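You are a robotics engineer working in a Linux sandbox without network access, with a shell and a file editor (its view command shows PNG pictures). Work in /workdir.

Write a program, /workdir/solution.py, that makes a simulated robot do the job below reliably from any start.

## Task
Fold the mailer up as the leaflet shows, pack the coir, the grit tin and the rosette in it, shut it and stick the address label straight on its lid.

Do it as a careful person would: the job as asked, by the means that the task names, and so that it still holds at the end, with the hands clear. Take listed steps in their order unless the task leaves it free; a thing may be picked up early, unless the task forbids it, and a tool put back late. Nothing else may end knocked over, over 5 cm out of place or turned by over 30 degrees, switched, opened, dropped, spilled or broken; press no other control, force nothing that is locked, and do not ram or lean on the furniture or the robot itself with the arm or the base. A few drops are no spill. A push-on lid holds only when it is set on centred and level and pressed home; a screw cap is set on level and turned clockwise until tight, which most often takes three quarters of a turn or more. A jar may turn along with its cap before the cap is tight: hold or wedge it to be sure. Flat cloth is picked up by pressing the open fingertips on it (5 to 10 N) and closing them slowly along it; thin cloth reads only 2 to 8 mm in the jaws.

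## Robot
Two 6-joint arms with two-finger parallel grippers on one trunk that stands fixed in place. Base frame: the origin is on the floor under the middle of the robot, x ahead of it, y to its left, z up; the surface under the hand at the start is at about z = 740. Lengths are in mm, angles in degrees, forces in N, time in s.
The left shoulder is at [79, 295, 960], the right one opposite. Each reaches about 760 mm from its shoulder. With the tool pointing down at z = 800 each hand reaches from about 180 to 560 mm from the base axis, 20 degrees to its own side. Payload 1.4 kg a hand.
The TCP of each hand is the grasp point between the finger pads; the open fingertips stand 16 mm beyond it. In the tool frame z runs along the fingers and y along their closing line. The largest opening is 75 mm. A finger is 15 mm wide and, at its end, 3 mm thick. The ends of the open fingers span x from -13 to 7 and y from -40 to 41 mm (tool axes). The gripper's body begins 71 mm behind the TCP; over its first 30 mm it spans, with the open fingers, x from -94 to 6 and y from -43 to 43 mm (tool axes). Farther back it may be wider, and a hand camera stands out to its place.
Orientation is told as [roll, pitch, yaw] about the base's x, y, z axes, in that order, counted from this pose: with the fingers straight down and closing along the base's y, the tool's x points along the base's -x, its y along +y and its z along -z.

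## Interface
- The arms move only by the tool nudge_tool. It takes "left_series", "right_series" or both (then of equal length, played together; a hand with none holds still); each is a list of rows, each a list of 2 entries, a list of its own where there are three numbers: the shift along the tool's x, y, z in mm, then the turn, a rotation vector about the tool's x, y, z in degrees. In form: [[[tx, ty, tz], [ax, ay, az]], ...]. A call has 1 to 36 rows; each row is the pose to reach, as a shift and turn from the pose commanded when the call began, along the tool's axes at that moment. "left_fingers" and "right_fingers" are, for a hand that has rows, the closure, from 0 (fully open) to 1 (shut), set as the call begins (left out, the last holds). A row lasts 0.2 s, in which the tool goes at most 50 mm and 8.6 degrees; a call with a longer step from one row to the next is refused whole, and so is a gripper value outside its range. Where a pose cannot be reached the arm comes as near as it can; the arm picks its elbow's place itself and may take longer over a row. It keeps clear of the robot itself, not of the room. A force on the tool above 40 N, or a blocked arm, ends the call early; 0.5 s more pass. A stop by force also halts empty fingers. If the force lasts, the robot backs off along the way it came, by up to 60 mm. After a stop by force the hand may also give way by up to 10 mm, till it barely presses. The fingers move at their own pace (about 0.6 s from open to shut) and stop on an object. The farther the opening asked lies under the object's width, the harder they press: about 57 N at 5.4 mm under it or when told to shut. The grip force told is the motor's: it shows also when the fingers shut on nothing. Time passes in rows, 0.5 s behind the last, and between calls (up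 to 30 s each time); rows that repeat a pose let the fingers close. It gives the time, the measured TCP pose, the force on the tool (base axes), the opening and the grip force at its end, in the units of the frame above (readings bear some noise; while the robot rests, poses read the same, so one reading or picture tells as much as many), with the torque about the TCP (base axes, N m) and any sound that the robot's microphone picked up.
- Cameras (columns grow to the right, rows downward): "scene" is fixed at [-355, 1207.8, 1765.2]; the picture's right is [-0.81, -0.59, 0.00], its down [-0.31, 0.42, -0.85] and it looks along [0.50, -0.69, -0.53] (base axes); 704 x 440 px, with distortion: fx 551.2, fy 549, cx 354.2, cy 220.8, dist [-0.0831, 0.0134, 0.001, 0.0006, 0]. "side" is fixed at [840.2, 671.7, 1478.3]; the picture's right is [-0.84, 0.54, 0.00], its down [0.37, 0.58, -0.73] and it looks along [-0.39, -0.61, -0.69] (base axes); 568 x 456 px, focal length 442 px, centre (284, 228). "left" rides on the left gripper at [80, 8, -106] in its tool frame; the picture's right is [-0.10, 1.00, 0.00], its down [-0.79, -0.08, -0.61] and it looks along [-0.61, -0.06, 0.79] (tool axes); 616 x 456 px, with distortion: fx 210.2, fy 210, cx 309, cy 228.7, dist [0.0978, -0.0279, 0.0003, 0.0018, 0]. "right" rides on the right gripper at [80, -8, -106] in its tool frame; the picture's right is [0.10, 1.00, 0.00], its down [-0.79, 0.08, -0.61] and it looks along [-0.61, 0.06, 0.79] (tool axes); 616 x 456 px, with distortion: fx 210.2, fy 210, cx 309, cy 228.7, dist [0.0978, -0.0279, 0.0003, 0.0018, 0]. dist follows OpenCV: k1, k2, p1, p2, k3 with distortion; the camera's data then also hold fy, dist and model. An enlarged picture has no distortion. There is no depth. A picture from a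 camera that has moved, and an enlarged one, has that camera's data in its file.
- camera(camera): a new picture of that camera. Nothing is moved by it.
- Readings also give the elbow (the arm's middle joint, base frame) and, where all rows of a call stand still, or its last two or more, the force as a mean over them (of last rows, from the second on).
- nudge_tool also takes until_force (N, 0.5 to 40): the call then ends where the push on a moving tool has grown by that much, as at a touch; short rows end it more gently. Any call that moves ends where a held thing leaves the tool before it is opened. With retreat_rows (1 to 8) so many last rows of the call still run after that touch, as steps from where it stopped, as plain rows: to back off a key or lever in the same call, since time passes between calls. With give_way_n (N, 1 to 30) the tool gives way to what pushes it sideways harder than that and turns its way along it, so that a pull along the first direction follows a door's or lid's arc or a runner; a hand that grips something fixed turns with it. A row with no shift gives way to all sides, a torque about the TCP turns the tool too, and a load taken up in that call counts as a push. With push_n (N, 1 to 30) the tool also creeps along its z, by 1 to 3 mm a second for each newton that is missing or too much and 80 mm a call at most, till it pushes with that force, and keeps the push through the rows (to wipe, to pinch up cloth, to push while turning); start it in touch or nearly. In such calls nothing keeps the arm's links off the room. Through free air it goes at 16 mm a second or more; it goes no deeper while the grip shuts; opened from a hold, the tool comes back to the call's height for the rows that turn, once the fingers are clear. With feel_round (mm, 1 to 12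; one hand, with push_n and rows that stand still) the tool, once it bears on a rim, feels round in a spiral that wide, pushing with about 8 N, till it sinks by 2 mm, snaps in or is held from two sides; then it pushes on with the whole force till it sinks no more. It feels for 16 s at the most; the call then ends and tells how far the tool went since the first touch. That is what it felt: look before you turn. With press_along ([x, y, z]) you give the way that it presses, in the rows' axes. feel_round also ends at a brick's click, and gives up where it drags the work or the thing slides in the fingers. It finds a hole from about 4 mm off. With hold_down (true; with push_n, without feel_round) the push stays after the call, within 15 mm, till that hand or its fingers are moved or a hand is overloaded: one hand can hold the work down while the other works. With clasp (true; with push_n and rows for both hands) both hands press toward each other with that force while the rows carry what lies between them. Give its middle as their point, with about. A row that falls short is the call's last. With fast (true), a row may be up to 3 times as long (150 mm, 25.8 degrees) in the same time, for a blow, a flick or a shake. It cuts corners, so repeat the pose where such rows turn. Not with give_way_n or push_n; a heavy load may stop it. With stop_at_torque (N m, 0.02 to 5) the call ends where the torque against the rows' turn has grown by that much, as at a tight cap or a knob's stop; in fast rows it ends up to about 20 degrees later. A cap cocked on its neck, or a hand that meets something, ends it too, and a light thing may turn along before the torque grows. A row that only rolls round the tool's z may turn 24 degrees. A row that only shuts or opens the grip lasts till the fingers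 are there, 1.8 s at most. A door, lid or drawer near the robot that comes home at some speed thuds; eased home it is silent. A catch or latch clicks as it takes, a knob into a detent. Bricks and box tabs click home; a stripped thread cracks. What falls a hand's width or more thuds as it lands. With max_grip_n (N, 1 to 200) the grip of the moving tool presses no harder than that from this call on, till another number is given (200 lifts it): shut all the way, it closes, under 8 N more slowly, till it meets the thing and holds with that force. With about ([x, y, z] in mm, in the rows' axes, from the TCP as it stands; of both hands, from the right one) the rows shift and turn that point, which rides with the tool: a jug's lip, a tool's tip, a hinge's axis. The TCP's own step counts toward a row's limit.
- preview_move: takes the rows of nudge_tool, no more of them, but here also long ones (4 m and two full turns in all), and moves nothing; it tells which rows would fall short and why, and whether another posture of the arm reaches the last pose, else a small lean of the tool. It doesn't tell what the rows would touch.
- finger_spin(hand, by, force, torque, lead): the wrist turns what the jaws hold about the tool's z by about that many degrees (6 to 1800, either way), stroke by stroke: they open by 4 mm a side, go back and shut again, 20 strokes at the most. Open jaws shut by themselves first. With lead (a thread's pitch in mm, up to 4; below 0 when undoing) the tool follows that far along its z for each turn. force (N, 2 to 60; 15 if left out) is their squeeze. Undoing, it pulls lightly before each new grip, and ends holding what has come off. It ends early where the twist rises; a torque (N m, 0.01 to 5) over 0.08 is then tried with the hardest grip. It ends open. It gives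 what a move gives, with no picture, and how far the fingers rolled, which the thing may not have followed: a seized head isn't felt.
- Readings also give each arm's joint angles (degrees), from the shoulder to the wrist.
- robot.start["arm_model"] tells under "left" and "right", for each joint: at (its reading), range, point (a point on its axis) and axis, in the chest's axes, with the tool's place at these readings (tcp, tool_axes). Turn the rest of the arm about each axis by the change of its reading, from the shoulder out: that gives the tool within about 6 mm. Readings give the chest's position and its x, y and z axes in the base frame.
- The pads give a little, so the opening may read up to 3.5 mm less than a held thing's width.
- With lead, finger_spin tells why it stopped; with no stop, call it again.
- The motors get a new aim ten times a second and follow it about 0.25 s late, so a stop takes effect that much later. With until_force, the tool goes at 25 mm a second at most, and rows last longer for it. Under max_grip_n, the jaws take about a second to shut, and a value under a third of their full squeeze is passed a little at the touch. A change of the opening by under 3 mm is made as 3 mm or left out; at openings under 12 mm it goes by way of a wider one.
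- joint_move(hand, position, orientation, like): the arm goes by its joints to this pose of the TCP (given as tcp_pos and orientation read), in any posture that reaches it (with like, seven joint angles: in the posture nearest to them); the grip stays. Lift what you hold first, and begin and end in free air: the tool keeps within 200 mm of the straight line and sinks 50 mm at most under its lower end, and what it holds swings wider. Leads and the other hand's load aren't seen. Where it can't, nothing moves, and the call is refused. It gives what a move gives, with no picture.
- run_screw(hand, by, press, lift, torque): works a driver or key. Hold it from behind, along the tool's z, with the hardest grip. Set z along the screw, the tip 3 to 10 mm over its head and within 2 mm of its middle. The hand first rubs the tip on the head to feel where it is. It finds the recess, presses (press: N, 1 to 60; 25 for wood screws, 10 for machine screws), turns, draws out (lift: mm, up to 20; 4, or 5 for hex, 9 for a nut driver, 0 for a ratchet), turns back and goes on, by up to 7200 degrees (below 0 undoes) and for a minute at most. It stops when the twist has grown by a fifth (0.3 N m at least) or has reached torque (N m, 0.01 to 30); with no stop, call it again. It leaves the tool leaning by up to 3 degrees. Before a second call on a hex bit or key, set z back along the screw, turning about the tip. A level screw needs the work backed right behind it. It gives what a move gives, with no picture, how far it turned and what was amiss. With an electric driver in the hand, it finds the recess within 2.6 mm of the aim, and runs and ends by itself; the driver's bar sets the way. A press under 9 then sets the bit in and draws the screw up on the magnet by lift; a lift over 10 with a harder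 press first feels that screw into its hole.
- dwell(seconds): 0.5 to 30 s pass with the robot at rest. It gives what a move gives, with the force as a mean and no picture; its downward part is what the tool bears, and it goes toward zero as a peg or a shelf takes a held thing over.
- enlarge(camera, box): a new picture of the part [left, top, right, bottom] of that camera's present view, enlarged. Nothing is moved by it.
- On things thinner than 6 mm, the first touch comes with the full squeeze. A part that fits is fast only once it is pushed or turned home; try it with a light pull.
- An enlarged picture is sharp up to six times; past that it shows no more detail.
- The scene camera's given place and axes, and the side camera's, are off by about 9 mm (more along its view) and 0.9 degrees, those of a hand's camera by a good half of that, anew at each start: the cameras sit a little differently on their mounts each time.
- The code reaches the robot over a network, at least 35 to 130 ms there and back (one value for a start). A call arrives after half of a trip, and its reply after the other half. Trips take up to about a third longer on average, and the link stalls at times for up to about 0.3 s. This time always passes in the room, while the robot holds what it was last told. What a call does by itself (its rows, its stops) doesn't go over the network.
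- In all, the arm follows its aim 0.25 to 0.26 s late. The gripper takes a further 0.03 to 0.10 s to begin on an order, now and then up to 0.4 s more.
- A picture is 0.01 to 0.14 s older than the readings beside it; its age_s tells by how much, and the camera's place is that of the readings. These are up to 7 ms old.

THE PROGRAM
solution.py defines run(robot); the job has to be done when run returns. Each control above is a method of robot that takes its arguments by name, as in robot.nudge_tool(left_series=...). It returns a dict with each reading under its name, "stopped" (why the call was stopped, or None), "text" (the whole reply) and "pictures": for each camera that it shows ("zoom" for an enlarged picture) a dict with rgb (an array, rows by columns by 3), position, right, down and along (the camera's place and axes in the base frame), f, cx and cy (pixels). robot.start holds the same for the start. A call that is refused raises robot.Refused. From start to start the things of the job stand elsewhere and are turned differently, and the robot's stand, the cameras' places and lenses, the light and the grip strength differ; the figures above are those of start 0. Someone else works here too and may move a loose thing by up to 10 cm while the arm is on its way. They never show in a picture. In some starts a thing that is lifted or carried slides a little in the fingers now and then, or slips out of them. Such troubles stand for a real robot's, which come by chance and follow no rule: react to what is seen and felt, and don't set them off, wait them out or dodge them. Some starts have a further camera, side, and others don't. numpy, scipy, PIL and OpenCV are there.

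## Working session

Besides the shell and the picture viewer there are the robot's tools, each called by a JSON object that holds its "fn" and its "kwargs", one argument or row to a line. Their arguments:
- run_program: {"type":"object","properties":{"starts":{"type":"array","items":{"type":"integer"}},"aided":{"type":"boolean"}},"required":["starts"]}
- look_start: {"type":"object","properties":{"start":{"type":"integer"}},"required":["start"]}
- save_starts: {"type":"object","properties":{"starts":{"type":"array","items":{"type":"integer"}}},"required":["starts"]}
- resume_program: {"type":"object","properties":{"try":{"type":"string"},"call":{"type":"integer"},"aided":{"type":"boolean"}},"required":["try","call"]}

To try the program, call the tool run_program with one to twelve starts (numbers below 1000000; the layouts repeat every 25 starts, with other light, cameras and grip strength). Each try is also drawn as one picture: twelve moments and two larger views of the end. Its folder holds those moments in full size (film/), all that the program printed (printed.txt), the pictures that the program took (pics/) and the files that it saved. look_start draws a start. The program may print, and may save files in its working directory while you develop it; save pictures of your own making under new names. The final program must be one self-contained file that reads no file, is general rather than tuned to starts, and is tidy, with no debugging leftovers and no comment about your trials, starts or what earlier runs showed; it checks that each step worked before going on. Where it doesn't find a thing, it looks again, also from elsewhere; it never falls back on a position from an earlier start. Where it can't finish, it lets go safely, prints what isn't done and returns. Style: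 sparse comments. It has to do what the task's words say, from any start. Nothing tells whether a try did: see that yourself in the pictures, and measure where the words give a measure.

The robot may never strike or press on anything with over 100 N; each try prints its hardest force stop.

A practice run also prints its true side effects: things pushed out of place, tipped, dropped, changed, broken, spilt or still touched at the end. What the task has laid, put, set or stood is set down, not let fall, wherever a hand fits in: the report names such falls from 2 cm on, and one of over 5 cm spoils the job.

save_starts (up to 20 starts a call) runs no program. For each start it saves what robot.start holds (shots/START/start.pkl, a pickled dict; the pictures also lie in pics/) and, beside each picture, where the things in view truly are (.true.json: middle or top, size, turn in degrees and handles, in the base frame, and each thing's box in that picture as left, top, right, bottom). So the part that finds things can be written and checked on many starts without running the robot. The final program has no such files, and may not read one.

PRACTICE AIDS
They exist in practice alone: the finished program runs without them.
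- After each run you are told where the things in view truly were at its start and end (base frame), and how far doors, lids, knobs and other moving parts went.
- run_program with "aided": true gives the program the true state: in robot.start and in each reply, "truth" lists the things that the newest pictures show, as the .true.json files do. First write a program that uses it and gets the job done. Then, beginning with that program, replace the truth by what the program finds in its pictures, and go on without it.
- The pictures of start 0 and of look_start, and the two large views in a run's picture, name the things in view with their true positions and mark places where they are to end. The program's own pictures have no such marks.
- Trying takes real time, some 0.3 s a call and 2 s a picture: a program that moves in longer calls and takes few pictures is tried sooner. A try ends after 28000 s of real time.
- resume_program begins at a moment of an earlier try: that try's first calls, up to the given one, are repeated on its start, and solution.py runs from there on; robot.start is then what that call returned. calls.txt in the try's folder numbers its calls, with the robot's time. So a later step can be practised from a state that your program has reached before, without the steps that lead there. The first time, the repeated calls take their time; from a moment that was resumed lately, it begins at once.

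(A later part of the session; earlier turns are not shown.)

```bash
cd /workdir; ls; cat core.py; cat steps.py; cat solution.py
```

```text
__pycache__
cat.py
chk.py
core.py
dev.py
lg
lib0.py
model.py
pics
plotlay.py
runs
shots
solution.py
start0
steps.py
t1.py
v
vis.py
import sys, os
import numpy as np, cv2
from PIL import Image
from scipy.spatial.transform import Rotation as Rot
np.set_printoptions(precision=1,suppress=True,linewidth=170)
from lib0 import R0,ori2R,R2ori,rv,logR,unit,sd,cd,SG,LIM,fk,ik,toolR,KP,tolog,extra,proj,CAM
L,R='left','right'
OTHER={L:R,R:L}
UP=np.array([0,0,1.]); TIP=np.array([1,0,16.]); EDGE=np.array([7,0,16.])
def vec(*v): return np.array(v,float)
def lean(ta=0,tb=0):
    "direction from the fingertip to the wrist for a lean away from the robot (ta) and outward (tb)"
    return unit([np.tan(np.radians(ta)),np.tan(np.radians(tb)),1])
def slant(el,az):
    "the same from an elevation and an azimuth counted from outward toward the lid"
    return vec(cd(el)*sd(az),cd(el)*cd(az),sd(el))
class Frame:
    def __init__(s,x,y,yaw,z=740.):
        s.o=vec(x,y,z); s.yaw=yaw; s.R=rv([0,0,yaw])
    def axes(s,h): return s.R*[1,SG[h],1]
    def __call__(s,h,tip,up=UP,cam=(-1,0,0),at=TIP,pad=None):
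        A=s.axes(h); T=toolR(-A@up,A@vec(*cam)); p=s.o+A@vec(*tip)-T@at
        if pad is not None:
            d=A@vec(*pad); p=p-T[:,1]*np.sign(T[:,1]@d)*np.linalg.norm(d)
        return p,T
    def local(s,h,X): return s.axes(h).T@(X-s.o)
class Bot:
    def __init__(s,robot):
        s.r=robot; s.last=robot.start; s.cmd={}; s.th={}; s.pressed={}; s.note(robot.start)
        for h in SG: s.sync(h)
    def note(s,r):
        if 'left_tcp_pos' in r: s.last=r
        for t in r.get('truth',[]): s.th[t['name']]=t
        s.fresh={t['name'] for t in r.get('truth',[])}
        return r
    def pose(s,h): return np.array(s.last[h+'_tcp_pos']),ori2R(s.last[h+'_orientation'])
    def tip(s,h,at=TIP): p,T=s.pose(h); return p+T@at
    def F(s,h): return np.array(s.last.get(h+'_mean force',s.last[h+'_wrist_force']))
    def width(s,h): return s.last[h+'_grip_width']
    def sync(s,*hs):
        for h in hs: s.cmd[h]=s.pose(h)
    def level(s,*hs):
        for h in hs: s.cmd[h]=(np.r_[s.cmd[h][0][:2],s.pose(h)[0][2]],s.cmd[h][1])
    def send(s,rows,jaws={},**kw):
        N=len(next(iter(rows.values())))
        for i in range(0,N,36):
            a=dict(kw)
            for h in rows:
                p0,T0=s.cmd[h]
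                a[h+'_series']=[[(T0.T@(p-p0)).round(3).tolist(),logR(T0.T@T).round(3).tolist()] for p,T in rows[h][i:i+36]]
                if h in jaws: a[h+'_fingers']=1-jaws[h]/75
                if 'along' in kw: a['press_along']=(T0.T@unit(a.pop('along'))).round(4).tolist()
            r=s.note(s.r.nudge_tool(**a))
            for h in rows: s.cmd[h]=rows[h][i:i+36][-1]
            if 'out of reach' in r['text']: print('  SHORT',extra(r)[0][:5],extra(r)[0][64:170]); s.sync(*rows); break
            if r['stopped']:
                print('  STOP',r['stopped'][:120]); s.sync(*rows); break
        return r
    def go(s,ways,jaws={},step=25,turn=6,rest=0,**kw):
        ways={h:[s.cmd[h]]+(w if isinstance(w,list) else [w]) for h,w in ways.items()}
        rows={h:[] for h in ways}
        for k in range(1,max(len(w) for w in ways.values())):
            seg={h:(w[min(k-1,len(w)-1)],w[min(k,len(w)-1)]) for h,w in ways.items()}
            n=max(int(np.ceil(max(np.linalg.norm(b[0]-a[0])/step,np.linalg.norm(logR(a[1].T@b[1]))/turn,1e-3))) for a,b in seg.values())
            for h,(a,b) in seg.items():
                d=logR(a[1].T@b[1])
                rows[h]+=[(a[0]+(b[0]-a[0])*i/n,a[1]@rv(d*i/n)) for i in range(1,n+1)]
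        return s.send({h:w+w[-1:]*rest for h,w in rows.items()},jaws,**kw)
    def shift(s,ways,jaws={},**kw):
        return s.send({h:[(s.cmd[h][0]+d,s.cmd[h][1]) for d in ds] for h,ds in ways.items()},jaws,**kw)
    def settle(s,goals,tries=2,tol=1.2):
        for i in range(tries):
            e={h:g[0]-s.pose(h)[0] for h,g in goals.items()}
            if max(np.linalg.norm(v) for v in e.values())<tol: break
            s.shift({h:[v*min(.8,12/np.linalg.norm(v))]*2 for h,v in e.items()})
        for h,g in goals.items(): s.cmd[h]=(np.array(g[0]),s.cmd[h][1])
    def turn(s,h,axis,angle,at,step=3,jaws={},rest=1,**kw):
        p,T=s.cmd[h]; c=p+T@at; n=int(abs(angle)/step)+1
        Rs=[rv(axis*angle*min(1,i/n)) for i in range(1,n+1+rest)]
        return s.send({h:[(c+Q@(p-c),Q@T) for Q in Rs]},jaws,**kw)
    def give(s,h,F,at=TIP):
        "command shift that makes a fingertip push with the force F"
        P,A,T=fk(h,np.array(s.last[h+'_joint angles'])[[0,1,3,4,5,6]])
        J=np.cross(A,(P[6]+T@at-P[:6])/1000).T
        return 1000*J@((J.T@vec(*F))/KP)
    def feel(s,h,force=8):
        "lowers the hand till it stands on something"
        for rows in (5,3,3,3,3,3):
            z=s.tip(h)[2]; s.shift({h:[0*UP]*rows},push_n=force,along=-UP)
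            if z-s.tip(h)[2]<1 or s.F(h)[2]>force+1: return True
    def hold(s,h,force=22,brace=0*UP):
        s.feel(h); s.pressed[h]=0*UP; more=force-8
        for i in range(3):
            g=s.give(h,-UP*more+brace*(i==0)); n=int(np.linalg.norm(g)/8)+1; s.pressed[h]=s.pressed[h]+g
            s.shift({h:[g*min(1,i/n) for i in range(1,n+2)]})
            more=force+2-s.F(h)[2]
            if more<5: break
    def unhold(s,h,up=50*UP):
        g=s.pressed.pop(h,0*UP); s.shift({h:[-g/2,-g,-g]+[-g+up*i/3 for i in (1,2,3,3)]}); s.sync(h)
    # development aids
    def pic(s,cam,name=None):
        p=s.note(s.r.camera(camera=cam))['pictures'][cam]
        if name: Image.fromarray(p['rgb']).save(name+'.png')
        return p
    def zoom(s,cam,X,w,name):
        if not hasattr(s,'cams'): s.cams=dict(s.r.start.get('pictures',{}))
        if cam not in s.cams: s.cams[cam]=s.pic(cam)
        c=proj(s.cams[cam],X); H,W=s.cams[cam]['rgb'].shape[:2]
        h=w*H/W; x=np.clip(c[0],w,W-w); y=np.clip(c[1],h,H-h)
        p=s.note(s.r.enlarge(camera=cam,box=[int(x-w),int(y-h),int(x+w),int(y+h)]))['pictures']['zoom']
        Image.fromarray(p['rgb']).save(name+'.png'); return p
    def truth(s):
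        m=s.th['mailer']; return Frame(m['centre'][0],m['centre'][1],m['yaw']+90)
    def st(s,M,tag,h,*names,at=EDGE):
        m=s.th['mailer']; d=M.R.T@(np.array(m['centre'])-M.o)
        A=' '.join('%s=%s'%(''.join(w[0] for w in n.split()),'%.0f'%s.th['mailer '+n]['now'] if 'mailer '+n in s.fresh else '?') for n in names)
        print(tag,h[0],M.local(h,s.tip(h,at)).round(),'F',s.F(h).round(),'w%.0f'%s.width(h),'oF%.0f'%s.F(OTHER[h])[2],A,'u',np.degrees(np.arcsin(M.axes(h).T@-s.pose(h)[1][:,2])).round().astype(int)[:2],*([np.array(s.last[h+'_joint angles'])[[0,1,3,4,5,6]].round().astype(int)] if getattr(s,'q',0) else []),'M %.0f %.0f %.0f r%.0f t%.0f'%(*d,m['yaw']+90-M.yaw,m['tilt']))
    def all(s):
        m=s.th['mailer']
        print('  ALL',' | '.join(f"{n[7:]} {t['now']:.0f}" for n,t in s.th.items() if 'now' in t and abs(t['now'])>2 and n in s.fresh),'| M',m['centre'],m['yaw']+90,m['tilt'])
def lead(h,pose,F,at=EDGE):
    "the command that brings a fingertip to this pose against the force F"
    P,A,T=fk(h,ik(h,*pose)[0]); J=np.cross(A,(P[6]+T@at-P[:6])/1000).T
    return pose[0]+1000*J@((J.T@F)/KP),pose[1]
from core import *
def drag(B,M,T,pts=(10,135,0)):
    at=lambda F,h,z: (F(h,vec(*pts)+UP*z)[0]+(F.R@R0-R0)@TIP,R0)
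    B.go({h:[at(M,h,70),at(M,h,14)] for h in SG},{h:0 for h in SG},rest=1)
    for h in SG: B.feel(h)
    goal={h:B.pose(h)[0]+at(T,h,0)[0]-at(M,h,0)[0] for h in SG}
    for i in range(4):
        d={h:(goal[h]-B.pose(h)[0])*[1,1,0] for h in SG}; far=max(np.linalg.norm(v) for v in d.values())
        if far<4: break
        n=int(far/12)+1
        B.shift({h:[d[h]*min(1,i/n) for i in range(1,n+2)] for h in SG},push_n=6); B.st(T,'drag',L,at=TIP)
    B.sync(L,R); B.shift({h:[UP*z for z in (4,15,40,70,70)] for h in SG}); B.sync(L,R); B.st(T,'up',L,at=TIP)
def hinge(a,b,th,r,rw=0,e=0):
    "a point of the lid assembly and its axes, with the back wall at th degrees"
    rh=vec(cd(th),0,sd(th)); n=vec(-sd(th),0,cd(th)); w=vec(0,cd(e),0)+n*sd(e)
    return vec(a,b,1.5)+r*rh+rw*w,rh,n,w
def wing_pose(M,wall,lid,e,inc=0,rw=56,d=(0,0,0),r=69):
    p,rh,n,w=hinge(64+69*cd(wall),93,lid,r,rw,e)
    return M(L,p+UP*69*sd(wall)+d,w*cd(inc)+rh*sd(inc),-rh,vec(-3,0,-2))
def pinch_wing(B,M,e=35):
    s=lambda t: B.st(M,t,L,'left lid wing','lid','back wall')
    G=lambda *a,**k: wing_pose(M,*a,**k)
    B.go({L:[G(0,0,e,d=(0,34,70)),G(0,0,e,d=(0,32,3))]},{L:46},rest=1); B.settle({L:G(0,0,e,d=(0,32,0))}); s('set')
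    B.go({L:G(0,0,e)},step=8,rest=1); s('in')
    B.go({L:G(0,0,e)},{L:0},rest=4); s('shut')
def carry(B,M,ahead=80):
    s=lambda t: B.st(M,t,L,'left lid wing','lid','back wall','left back ear')
    G=lambda th,e,inc=0,**k: wing_pose(M,th,th,e,inc,**k)
    H=lambda z: M(R,(-35,35,z),lean(-20,10),(0,1,0))
    B.go({R:[H(90),H(14)]},{R:0},rest=1); B.hold(R,22); s('held')
    B.go({L:[G(*v) for v in [(12,33),(25,30),(45,26,3),(70,20,10),(90,15,22),(70,16,20),(46,18,16)]]},step=12,rest=1); s('rest')
    B.unhold(R,30*UP); s('free')
    M=Frame(*(M.o+M.R@(ahead,0,0))[:2],M.yaw)
    B.go({L:G(46,18,16),R:H(40)},step=15); s('moved')
    B.go({R:H(14)},rest=1); B.hold(R,22); s('held')
    B.go({L:[G(*v) for v in [(70,16,22),(90,10,30),(104,0,32)]]+[G(106,0,32,d=(0,0,-10))]},step=12,rest=1); s(106)
    B.unhold(R,M.R@(-12,-10,25)); s('free')
    P=lambda a,b,z: M(R,(a,b,z),lean(-3,5),heading(0))
    B.go({R:[M(R,(-55,120,60),lean(-20,10),heading(0)),M(R,(-45,210,130),lean(-14,8),heading(0))]}); s('away')
    B.go({L:[G(125,-5,32,d=(0,0,-10)),G(144,-10,32,d=(0,0,-10))],R:P(40,220,130)},step=16,rest=1); s(142)
    return M
def flatten(B,M0):
    M=B.truth(); s=lambda t: B.st(M0,t,L,'left lid wing','lid','back wall','left back ear'); r=lambda t: B.st(M,t,R,'back wall','lid','right back ear',at=TIP)
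    G=lambda wall,lid,e=-10,f=0,dz=0: lead(L,wing_pose(M,wall,lid,e,32,r=66,d=(0,0,dz)),f*M.R@(sd(lid),0,-cd(lid)))
    P=lambda a,b,z,ta=7: M(R,(a,b,z),lean(ta,5),heading(0))
    B.go({R:[P(22,50,110,0),P(22,50,56)]},rest=1); s('on'); r('on')
    for th,f in ((142,3),(156,7),(167,6),(173,6),(178,5)):
        B.go({L:G(min(th,160),138,dz=-4),R:lead(R,P(64+57*cd(th),50,2+60*sd(th)),M.R@(-f,0,-2*f),TIP)},step=5,rest=1); r(th)
    B.go({L:[G(158,120,-3,3),G(158,102,4,4)]},step=8,rest=1); s('bent'); r('bent')
    B.zoom('scene',M.o+(40,0,60),130,'s1')
    B.go({L:[G(155,130,-6),G(140,132,-8,0,-5)],R:[B.cmd[R],P(20,50,60)]},step=12); s('eased')
    B.go({R:[P(40,70,110,0),P(90,230,130,0)]}); s('off')
    B.go({L:[G(120,100,2,0,-4),G(94,70,12,0,-3)]},step=12,rest=1); s('up')
    p,T=B.cmd[L]; B.go({L:(p,T)},{L:36},rest=2); B.go({L:(p-T[:,2]*45,T)},step=15,rest=1); s('off')
    B.zoom('scene',M.o+(40,0,60),130,'s2')
def wing_pry(B,M):
    s=lambda t: B.st(M,t,L,'left lid wing','lid',at=TIP)
    pry(B,M,L,(206,154),(0,-1,0),(-1,0,0),side=.28,angle=36,s=s)
def pry(B,M,h,edge,d,cam,side=0,angle=40,s=lambda t:0,wait=0,force=24,grip=9,w=75):
    "one fingertip pins the card at a crease, the other squeezes the flap's edge, and the hand rolls the flap up"
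    d=vec(*d); up=unit(UP-d*.1+vec(*cam)*side)
    W=lambda z: M(h,vec(*edge,z)-d*8,up,cam,TIP,pad=-d*w/2)
    B.go({h:[W(100),W(12)]},{h:w},rest=1)
    d=M.axes(h)@d; ax=np.cross(UP,d); k=np.sign(B.cmd[h][1][:,1]@d); outer,inner=TIP-(0,w/2*k,0),TIP+(0,w/2*k,0)
    B.feel(h); s('down'); p0=B.pose(h)[0]
    B.shift({h:[d*min(24,5*i) for i in range(1,8)]},push_n=3,along=-UP); s('slid')
    B.shift({h:[-d*(18-(B.pose(h)[0]-p0)@d)]*2},push_n=3,along=-UP); s('eased')
    B.shift({h:[0*UP]*5},push_n=force,along=-UP); s('pressed')
    for i in range(12):
        share=.5-np.array(B.last[h+'_moment'])@ax/(w/1000*B.F(h)[2]); print(' %.2f'%share,end='')
        if share>.6: break
        B.turn(h,ax,1.2,outer,push_n=force,along=-UP,rest=1)
    B.shift({h:[0*UP]*6},{h:0},push_n=force,along=-UP,max_grip_n=grip); s('shut')
    if B.width(h)<62: raise SystemExit('missed')
    B.turn(h,ax,angle,inner,step=3,push_n=force,along=-UP); s('roll')
    if wait: B.note(B.r.dwell(seconds=wait)); s('wait')
    B.shift({h:[0*UP]*2},{h:75},max_grip_n=200); s('open')
    B.sync(h); B.shift({h:[(UP-d*.4)*z for z in (4,8,12,25,40)]}); B.sync(h); s('off')
def front_pose(M,th,r,f,ta,tb=12,az=35,b=42):
    n=vec(sd(th),0,cd(th))
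    return lead(L,M(L,vec(-64-r*cd(th),b,1.5+r*sd(th))-n*3,lean(ta,tb),heading(az),EDGE),M.R@n*f)
def front_push(B,M):
    s=lambda t: B.st(M,t,L,'front wall','back wall','left front ear')
    W=lambda a,z,fa=0,fz=0,tb=15: lead(L,M(L,(a,40,z),lean(-18,tb),heading(0),EDGE,pad=(-15,0,0)),M.R@(fa,0,fz))
    H=lambda a,z: M(R,(a,25,z),lean(-3,14),heading(0))
    B.go({L:[W(-125,100),W(-144,60),W(-144,8)],R:[H(-30,130),H(5,80),H(19,14)]},{L:30,R:0},rest=1); B.settle({L:W(-144,3)}); s('near')
    B.hold(R,26); B.st(M,'held',R,'back wall',at=TIP)
    B.go({L:W(-130,2,5)},step=6,rest=1); s('under')
    B.go({L:[W(*v) for v in [(-126,15,6,3),(-117,27,6,3,18),(-97,35,6,3,24),(-76,44,6.5,2,30)]]},step=6,rest=1); s('up')
    B.go({L:[W(-105,50,0,0,24),W(-112,80),W(-138,75)]},step=15); s('out')
    P=lambda *a,**k: front_pose(M,*a,**k)
    B.go({L:[P(25,85,0,-24,az=0),P(28,72,0,-24,az=0)]},{L:0},rest=1); s('behind')
    for w in [[(40,58,2,-25,12,5),(65,52,5,-30,12,15),(90,50,6,-36,12,25)],[(120,51,6,-38)],[(140,52,10,-38)],[(150,53,20,-36)],[(158,53,25,-34)],[(164,53,25,-34)]]:
        B.go({L:[P(*v) for v in w]},step=6,rest=1); s(w[-1][0])
    B.zoom('scene',M.o+(0,0,40),130,'s1')
    B.go({L:[P(150,53,8,-36),P(130,53,0,-38),P(90,55,0,-36,12,25),P(60,80,0,-30,12,10),P(70,140,0,-20,12,0)]},step=15,rest=1); s('off')
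    B.unhold(R,M.R@(-15,0,100)); s('free')
    B.zoom('scene',M.o+(0,0,40),130,'s2')
def heading(c): return vec(sd(c),cd(c),0)
def ear_pose(M,h,e,eps,r,wall=78,z=32,off=4,c=205,ta=-6,tb=12,F=0):
    "e is -1 for a front ear and 1 for a back ear"
    n=vec(-e*cd(eps),-sd(eps),0); p=vec(e*(64+z/np.tan(np.radians(wall))-r*sd(eps)),100+r*cd(eps),z)-n*off
    return lead(h,M(h,p,lean(ta,tb),heading(c),vec(4,0,16)),M.axes(h)@n*F)
def hold_pose(M,h,z): return M(h,(10,10,z),lean(-8,30),heading(-20))
def ears(B,M,h,which=((-1,'front'),(1,'back'))):
    o=OTHER[h]
    B.go({h:M(h,(-90,165,130),lean(-6,8),heading(205)),o:[hold_pose(M,o,130),hold_pose(M,o,14)]},{h:0,o:0},rest=1); B.hold(o,26)
    for e,n in which:
        s=lambda t: B.st(M,t,h,'%s %s ear'%(h,n),n+' wall',at=vec(4,0,16))
        c=198 if e<0 else 190
        P=lambda eps,r,off=4,F=2,z=36: ear_pose(M,h,e,eps,r,78,z,off,c,-6-max(0,e)*eps/13,8+eps/10,F)
        B.go({h:[P(0,52,22,0,100),P(0,50,22,0)] if e<0 else [P(20,80,-20,0,85),P(0,82,42,0,85),P(0,80,42,0),P(0,52,42,0),P(0,50,10,0)]},rest=1)
        B.go({h:[P(*v) for v in [(20,48),(45,46),(70,45),(90,44),(120,44),(150,44)]]},step=8,rest=1); s('in')
        B.go({h:[P(110,44,4,0),P(70,48,8,0),P(55,55,12,0),P(55,55,12,0,90)]},step=15,rest=1); s('off')
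    B.zoom('scene',M.o+(0,0,40),130,'s'+h)
    B.unhold(o,110*UP)
def mid_hold(M,h,z): return M(h,(-25,35,z),lean(-10,12))
def side_pose(M,h,b,z,tb,w=0,F=(0,0),k=-1,ta=-15,a=-12):
    "k is -1 for the inner finger and 1 for the outer one"
    up=unit(vec(0,sd(tb),cd(tb))+(np.tan(np.radians(ta)),0,0))
    return lead(h,M(h,(a,b,z),up,at=TIP,pad=vec(0,k*cd(tb),-k*sd(tb))*(w/2+1e-3)),M.axes(h)@vec(0,*F),TIP)
def side_wall(B,M,h):
    o=OTHER[h]; s=lambda t: B.st(M,t,h,h+' outer wall',h+' wall top',h+' inner wall',h+' front ear',h+' back ear','front wall','back wall',at=TIP)
    S=lambda *a,**k: side_pose(M,h,*a,**k)
    B.go({h:[S(200,120,20),S(266,50,26),S(266,25,26)]},{h:0}); B.go({h:S(266,12,26)},step=5,rest=1); B.settle({h:S(264,4,26)}); s('near')
    for w in [[(242,3,26,0,(-3,0))],[(240,20,26,0,(-3,1)),(235,38,26,0,(-3,1))],[(222,56,28,0,(-2,1)),(205,74,30,0,(-2,1))],[(180,92,32,0,(-1,1)),(145,112,35,0,(-2,0))],[(106,122,40,0,(-3,0))]]:
        B.go({h:[S(*v) for v in w]},step=8,rest=1); s(w[-1][:2]); need(B,h+' outer wall',(w[-1][1]-20)/10)
    B.go({h:S(106,124,45,75,(-3,0))},{h:75},rest=1); s('open')
    B.zoom('scene',M.o+(0,0,40),130,'s1')
    for v in [(72,108,45,75,(-3,-2)),(54,74,45,75,(0,-4))]:
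        B.go({h:S(*v)},step=8,rest=1); s(v[:2])
    B.zoom('scene',M.o+(0,0,40),130,'s2')
    for w,tb in [(60,36),(45,27),(30,16),(18,6),(0,0)]:
        B.go({h:S(105,24,tb,max(w,10),(-4,0),1)},{h:w},rest=2,max_grip_n=30); s(w); print(extra(B.last)[:2])
    B.zoom('scene',M.o+(0,0,40),130,'s3')
    B.go({h:S(100,24,0,0)},{h:40},rest=2,max_grip_n=200); s('open')
    B.go({h:S(100,110,0,0)},rest=1); s('up')
    B.zoom('scene',M.o+(0,0,40),130,'s4')
def need(B,name,least):
    if 'mailer '+name in B.fresh and B.th['mailer '+name]['now']<least: raise SystemExit('FAILED '+name)
def side_pry(B,M,h):
    s=lambda t: B.st(M,t,h,h+' outer wall',h+' wall top',h+' inner wall',at=TIP)
    pry(B,M,h,(-32,250),(0,-1,0),(-1,0,0),side=.1,angle=38,s=s)
def front_pry(B,M):
    s=lambda t: B.st(M,t,L,'front wall',at=TIP)
    pry(B,M,L,(-133.5,22),(1,0,0),(0,1,0),side=.12,angle=34,s=s)
def park(B,*hs):
    B.go({h:[(B.cmd[h][0]*[1,1,0]+UP*max(900,B.cmd[h][0][2]),B.cmd[h][1]),(vec(300,SG[h]*300,930),R0)] for h in hs},step=40,turn=8)

def wall_grip(M,h,th,r=46,inc=0,b=58,d=(0,0,0)):
    w=vec(-cd(th),0,sd(th)); return M(h,vec(-64,b,1.5)+r*w+d,w*cd(inc)+vec(0,sd(inc),0),heading(0))
def front_grip(B,M,h,e=47,w=60,inc=22,b=50):
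    s=lambda t: B.st(M,t,h,'front wall','back wall',at=TIP)
    W=lambda a,z: M(h,(a,b,z),vec(-cd(e)*cd(inc),sd(inc),sd(e)*cd(inc)),heading(0),pad=vec(-sd(e),0,-cd(e))*w/2)
    B.go({h:[wall_grip(M,h,70,160,inc,b),W(-154,60),W(-154,30)]},{h:w}); B.go({h:W(-154,18)},step=6,rest=1); s('over')
    B.feel(h,5); s('down'); d=M.R@(1,0,0); ax=M.R@(0,1,0)
    B.level(h); B.shift({h:[2*UP]*2+[d*min(32,6*i)+2*UP for i in range(1,8)]}); s('slid')
    B.shift({h:[UP*z for z in (2,4,6,6,6)]},{h:0}); s('shut')
    if B.width(h)<1: raise SystemExit('missed')
    B.turn(h,ax,90-e,TIP+(0,0,62),step=4,push_n=3,along=-UP); s('up')
    B.turn(h,ax,42-90,TIP+(0,0,62),step=5,push_n=3,along=-UP); s('back'); B.level(h)
    B.shift({h:[0*UP]*2},{h:24}); s('open')
    B.shift({h:[M.R@(cd(42),0,-sd(42))*r for r in (6,12,18,18)]}); s('deeper')
    B.shift({h:[0*UP]*3},{h:0}); s('shut')
    B.turn(h,ax,80-42,TIP+(0,0,48),step=4,push_n=3,along=-UP); s('up'); B.level(h)
def tow(B,h,M,T,force=3):
    "slides the box, held by a wall, from M to T"
    p,A=B.cmd[h]; Q=T.R@M.R.T
    B.go({h:(T.o+Q@(p-M.o),Q@A)},step=15,turn=4,rest=1,push_n=force,along=-UP); B.level(h); B.st(T,'towed',h,'front wall','back wall',at=TIP)
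def back_ear(B,M,h,start=-35):
    s=lambda t: B.st(M,t,h,h+' back ear','back wall','front wall',at=vec(4,0,16))
    def P(eps,r=45,off=4,F=2,z=36):
        c,ta,tb=[np.interp(eps,[-55,0,30,60,90,120,150],v) for v in ([240,240,228,210,195,190,188],[5,-10,-20,-25,-22,-22,-22],[34,34,32,30,20,15,12])]
        return ear_pose(M,h,1,eps,r,84,z,off,c,ta,tb,F)
    B.go({h:[P(0,110,0,0,120),P(start,92,26,0,50),P(start,90,26,0),P(start,50,24,0)]},{h:0},rest=1); s('behind')
    for w in [[(start,48),(0,48)],[(30,46),(60,45)],[(90,44),(120,44)],[(140,44),(155,44)]]:
        B.go({h:[P(*v) for v in w]},step=8,rest=1); s(w[-1][0])
    B.go({h:[P(120,44,4,0),P(85,48,8,0),P(70,55,14,0),P(70,55,14,0,90)]},step=15,rest=1); s('off')
def front_ear(B,M,h):
    s=lambda t: B.st(M,t,h,h+' front ear','front wall','back wall',at=vec(4,0,16))
    P=lambda eps,r=45,off=4,F=2,z=36: ear_pose(M,h,-1,eps,r,80,z,off,198-max(0,eps)/16,-6+max(0,eps)/25,8+max(0,eps)/12,F)
    B.go({h:[P(0,52,24,0,100),P(0,50,24,0)]},{h:0},rest=1); s('behind')
    for w in [[(20,48),(45,46),(70,45)],[(90,44),(120,44)],[(140,44),(155,44)]]:
        B.go({h:[P(*v) for v in w]},step=8,rest=1); s(w[-1][0])
    B.go({h:[P(120,44,4,0),P(85,48,8,0),P(70,55,14,0),P(70,55,14,0,90)]},step=15,rest=1); s('off')
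def roll(B,M,h):
    s=lambda t: (B.st(M,t,h,h+' outer wall',h+' wall top',h+' inner wall',h+' front ear',h+' back ear','front wall','back wall',at=TIP),print('    ',extra(B.last)) if extra(B.last) else 0)
    S=lambda *a,**k: side_pose(M,h,*a,**k)
    for v in [(125,96,38,0,(-3,0)),(100,92,40,0,(-5,0)),(88,88,40,0,(-7,-3)),(81,78,40,0,(-5,-7)),(80,68,40,0,(-2,-9)),(81,60,40,0,(0,-9))]:
        B.go({h:S(*v)},step=5,rest=1); s(v[:2])
    B.go({h:S(81,60,40,60,(0,-9))},{h:60},rest=1); s('open')
    for w,tb,z in [(50,32,22),(36,20,26),(22,8,26),(0,0,24)]:
        B.go({h:S(106,z,tb,max(w,10),(0,0),1)},{h:w},rest=2); s(w)
    B.shift({h:[0*UP]*3},{h:30}); s('open')
import sys; sys.path.insert(0,'/workdir')
from steps import *
def run(robot):
    tolog(); B=Bot(robot); B.pic('scene'); M=B.truth(); h=L
    s=lambda t: (B.st(M,t,h,h+' outer wall',h+' wall top',h+' inner wall',h+' front ear',h+' back ear','front wall','back wall',at=TIP),print('    ',extra(B.last)) if extra(B.last) else 0)
    S=lambda *a,**k: side_pose(M,h,*a,**k)
    B.shift({h:[0*UP]*3},{h:0},max_grip_n=200); s('hard')
    B.go({h:S(100,30,0,0)},{h:17},rest=1); s('open')
    B.go({h:S(100,54,0,0)},step=8,rest=1); s('raised')
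    B.shift({h:[0*UP]*3},{h:0}); s('hard')
    for i in range(4):
        B.turn(h,M.R@(1,0,0),8,TIP-(0,0,12),push_n=12,along=-UP); s('roll')
    B.zoom('scene',M.o+(0,60,40),60,'s1')
    B.turn(h,M.R@(1,0,0),-32,TIP-(0,0,12),push_n=12,along=-UP); s('back')
    B.level(h); B.shift({h:[0*UP]*3},{h:50}); s('open')
```

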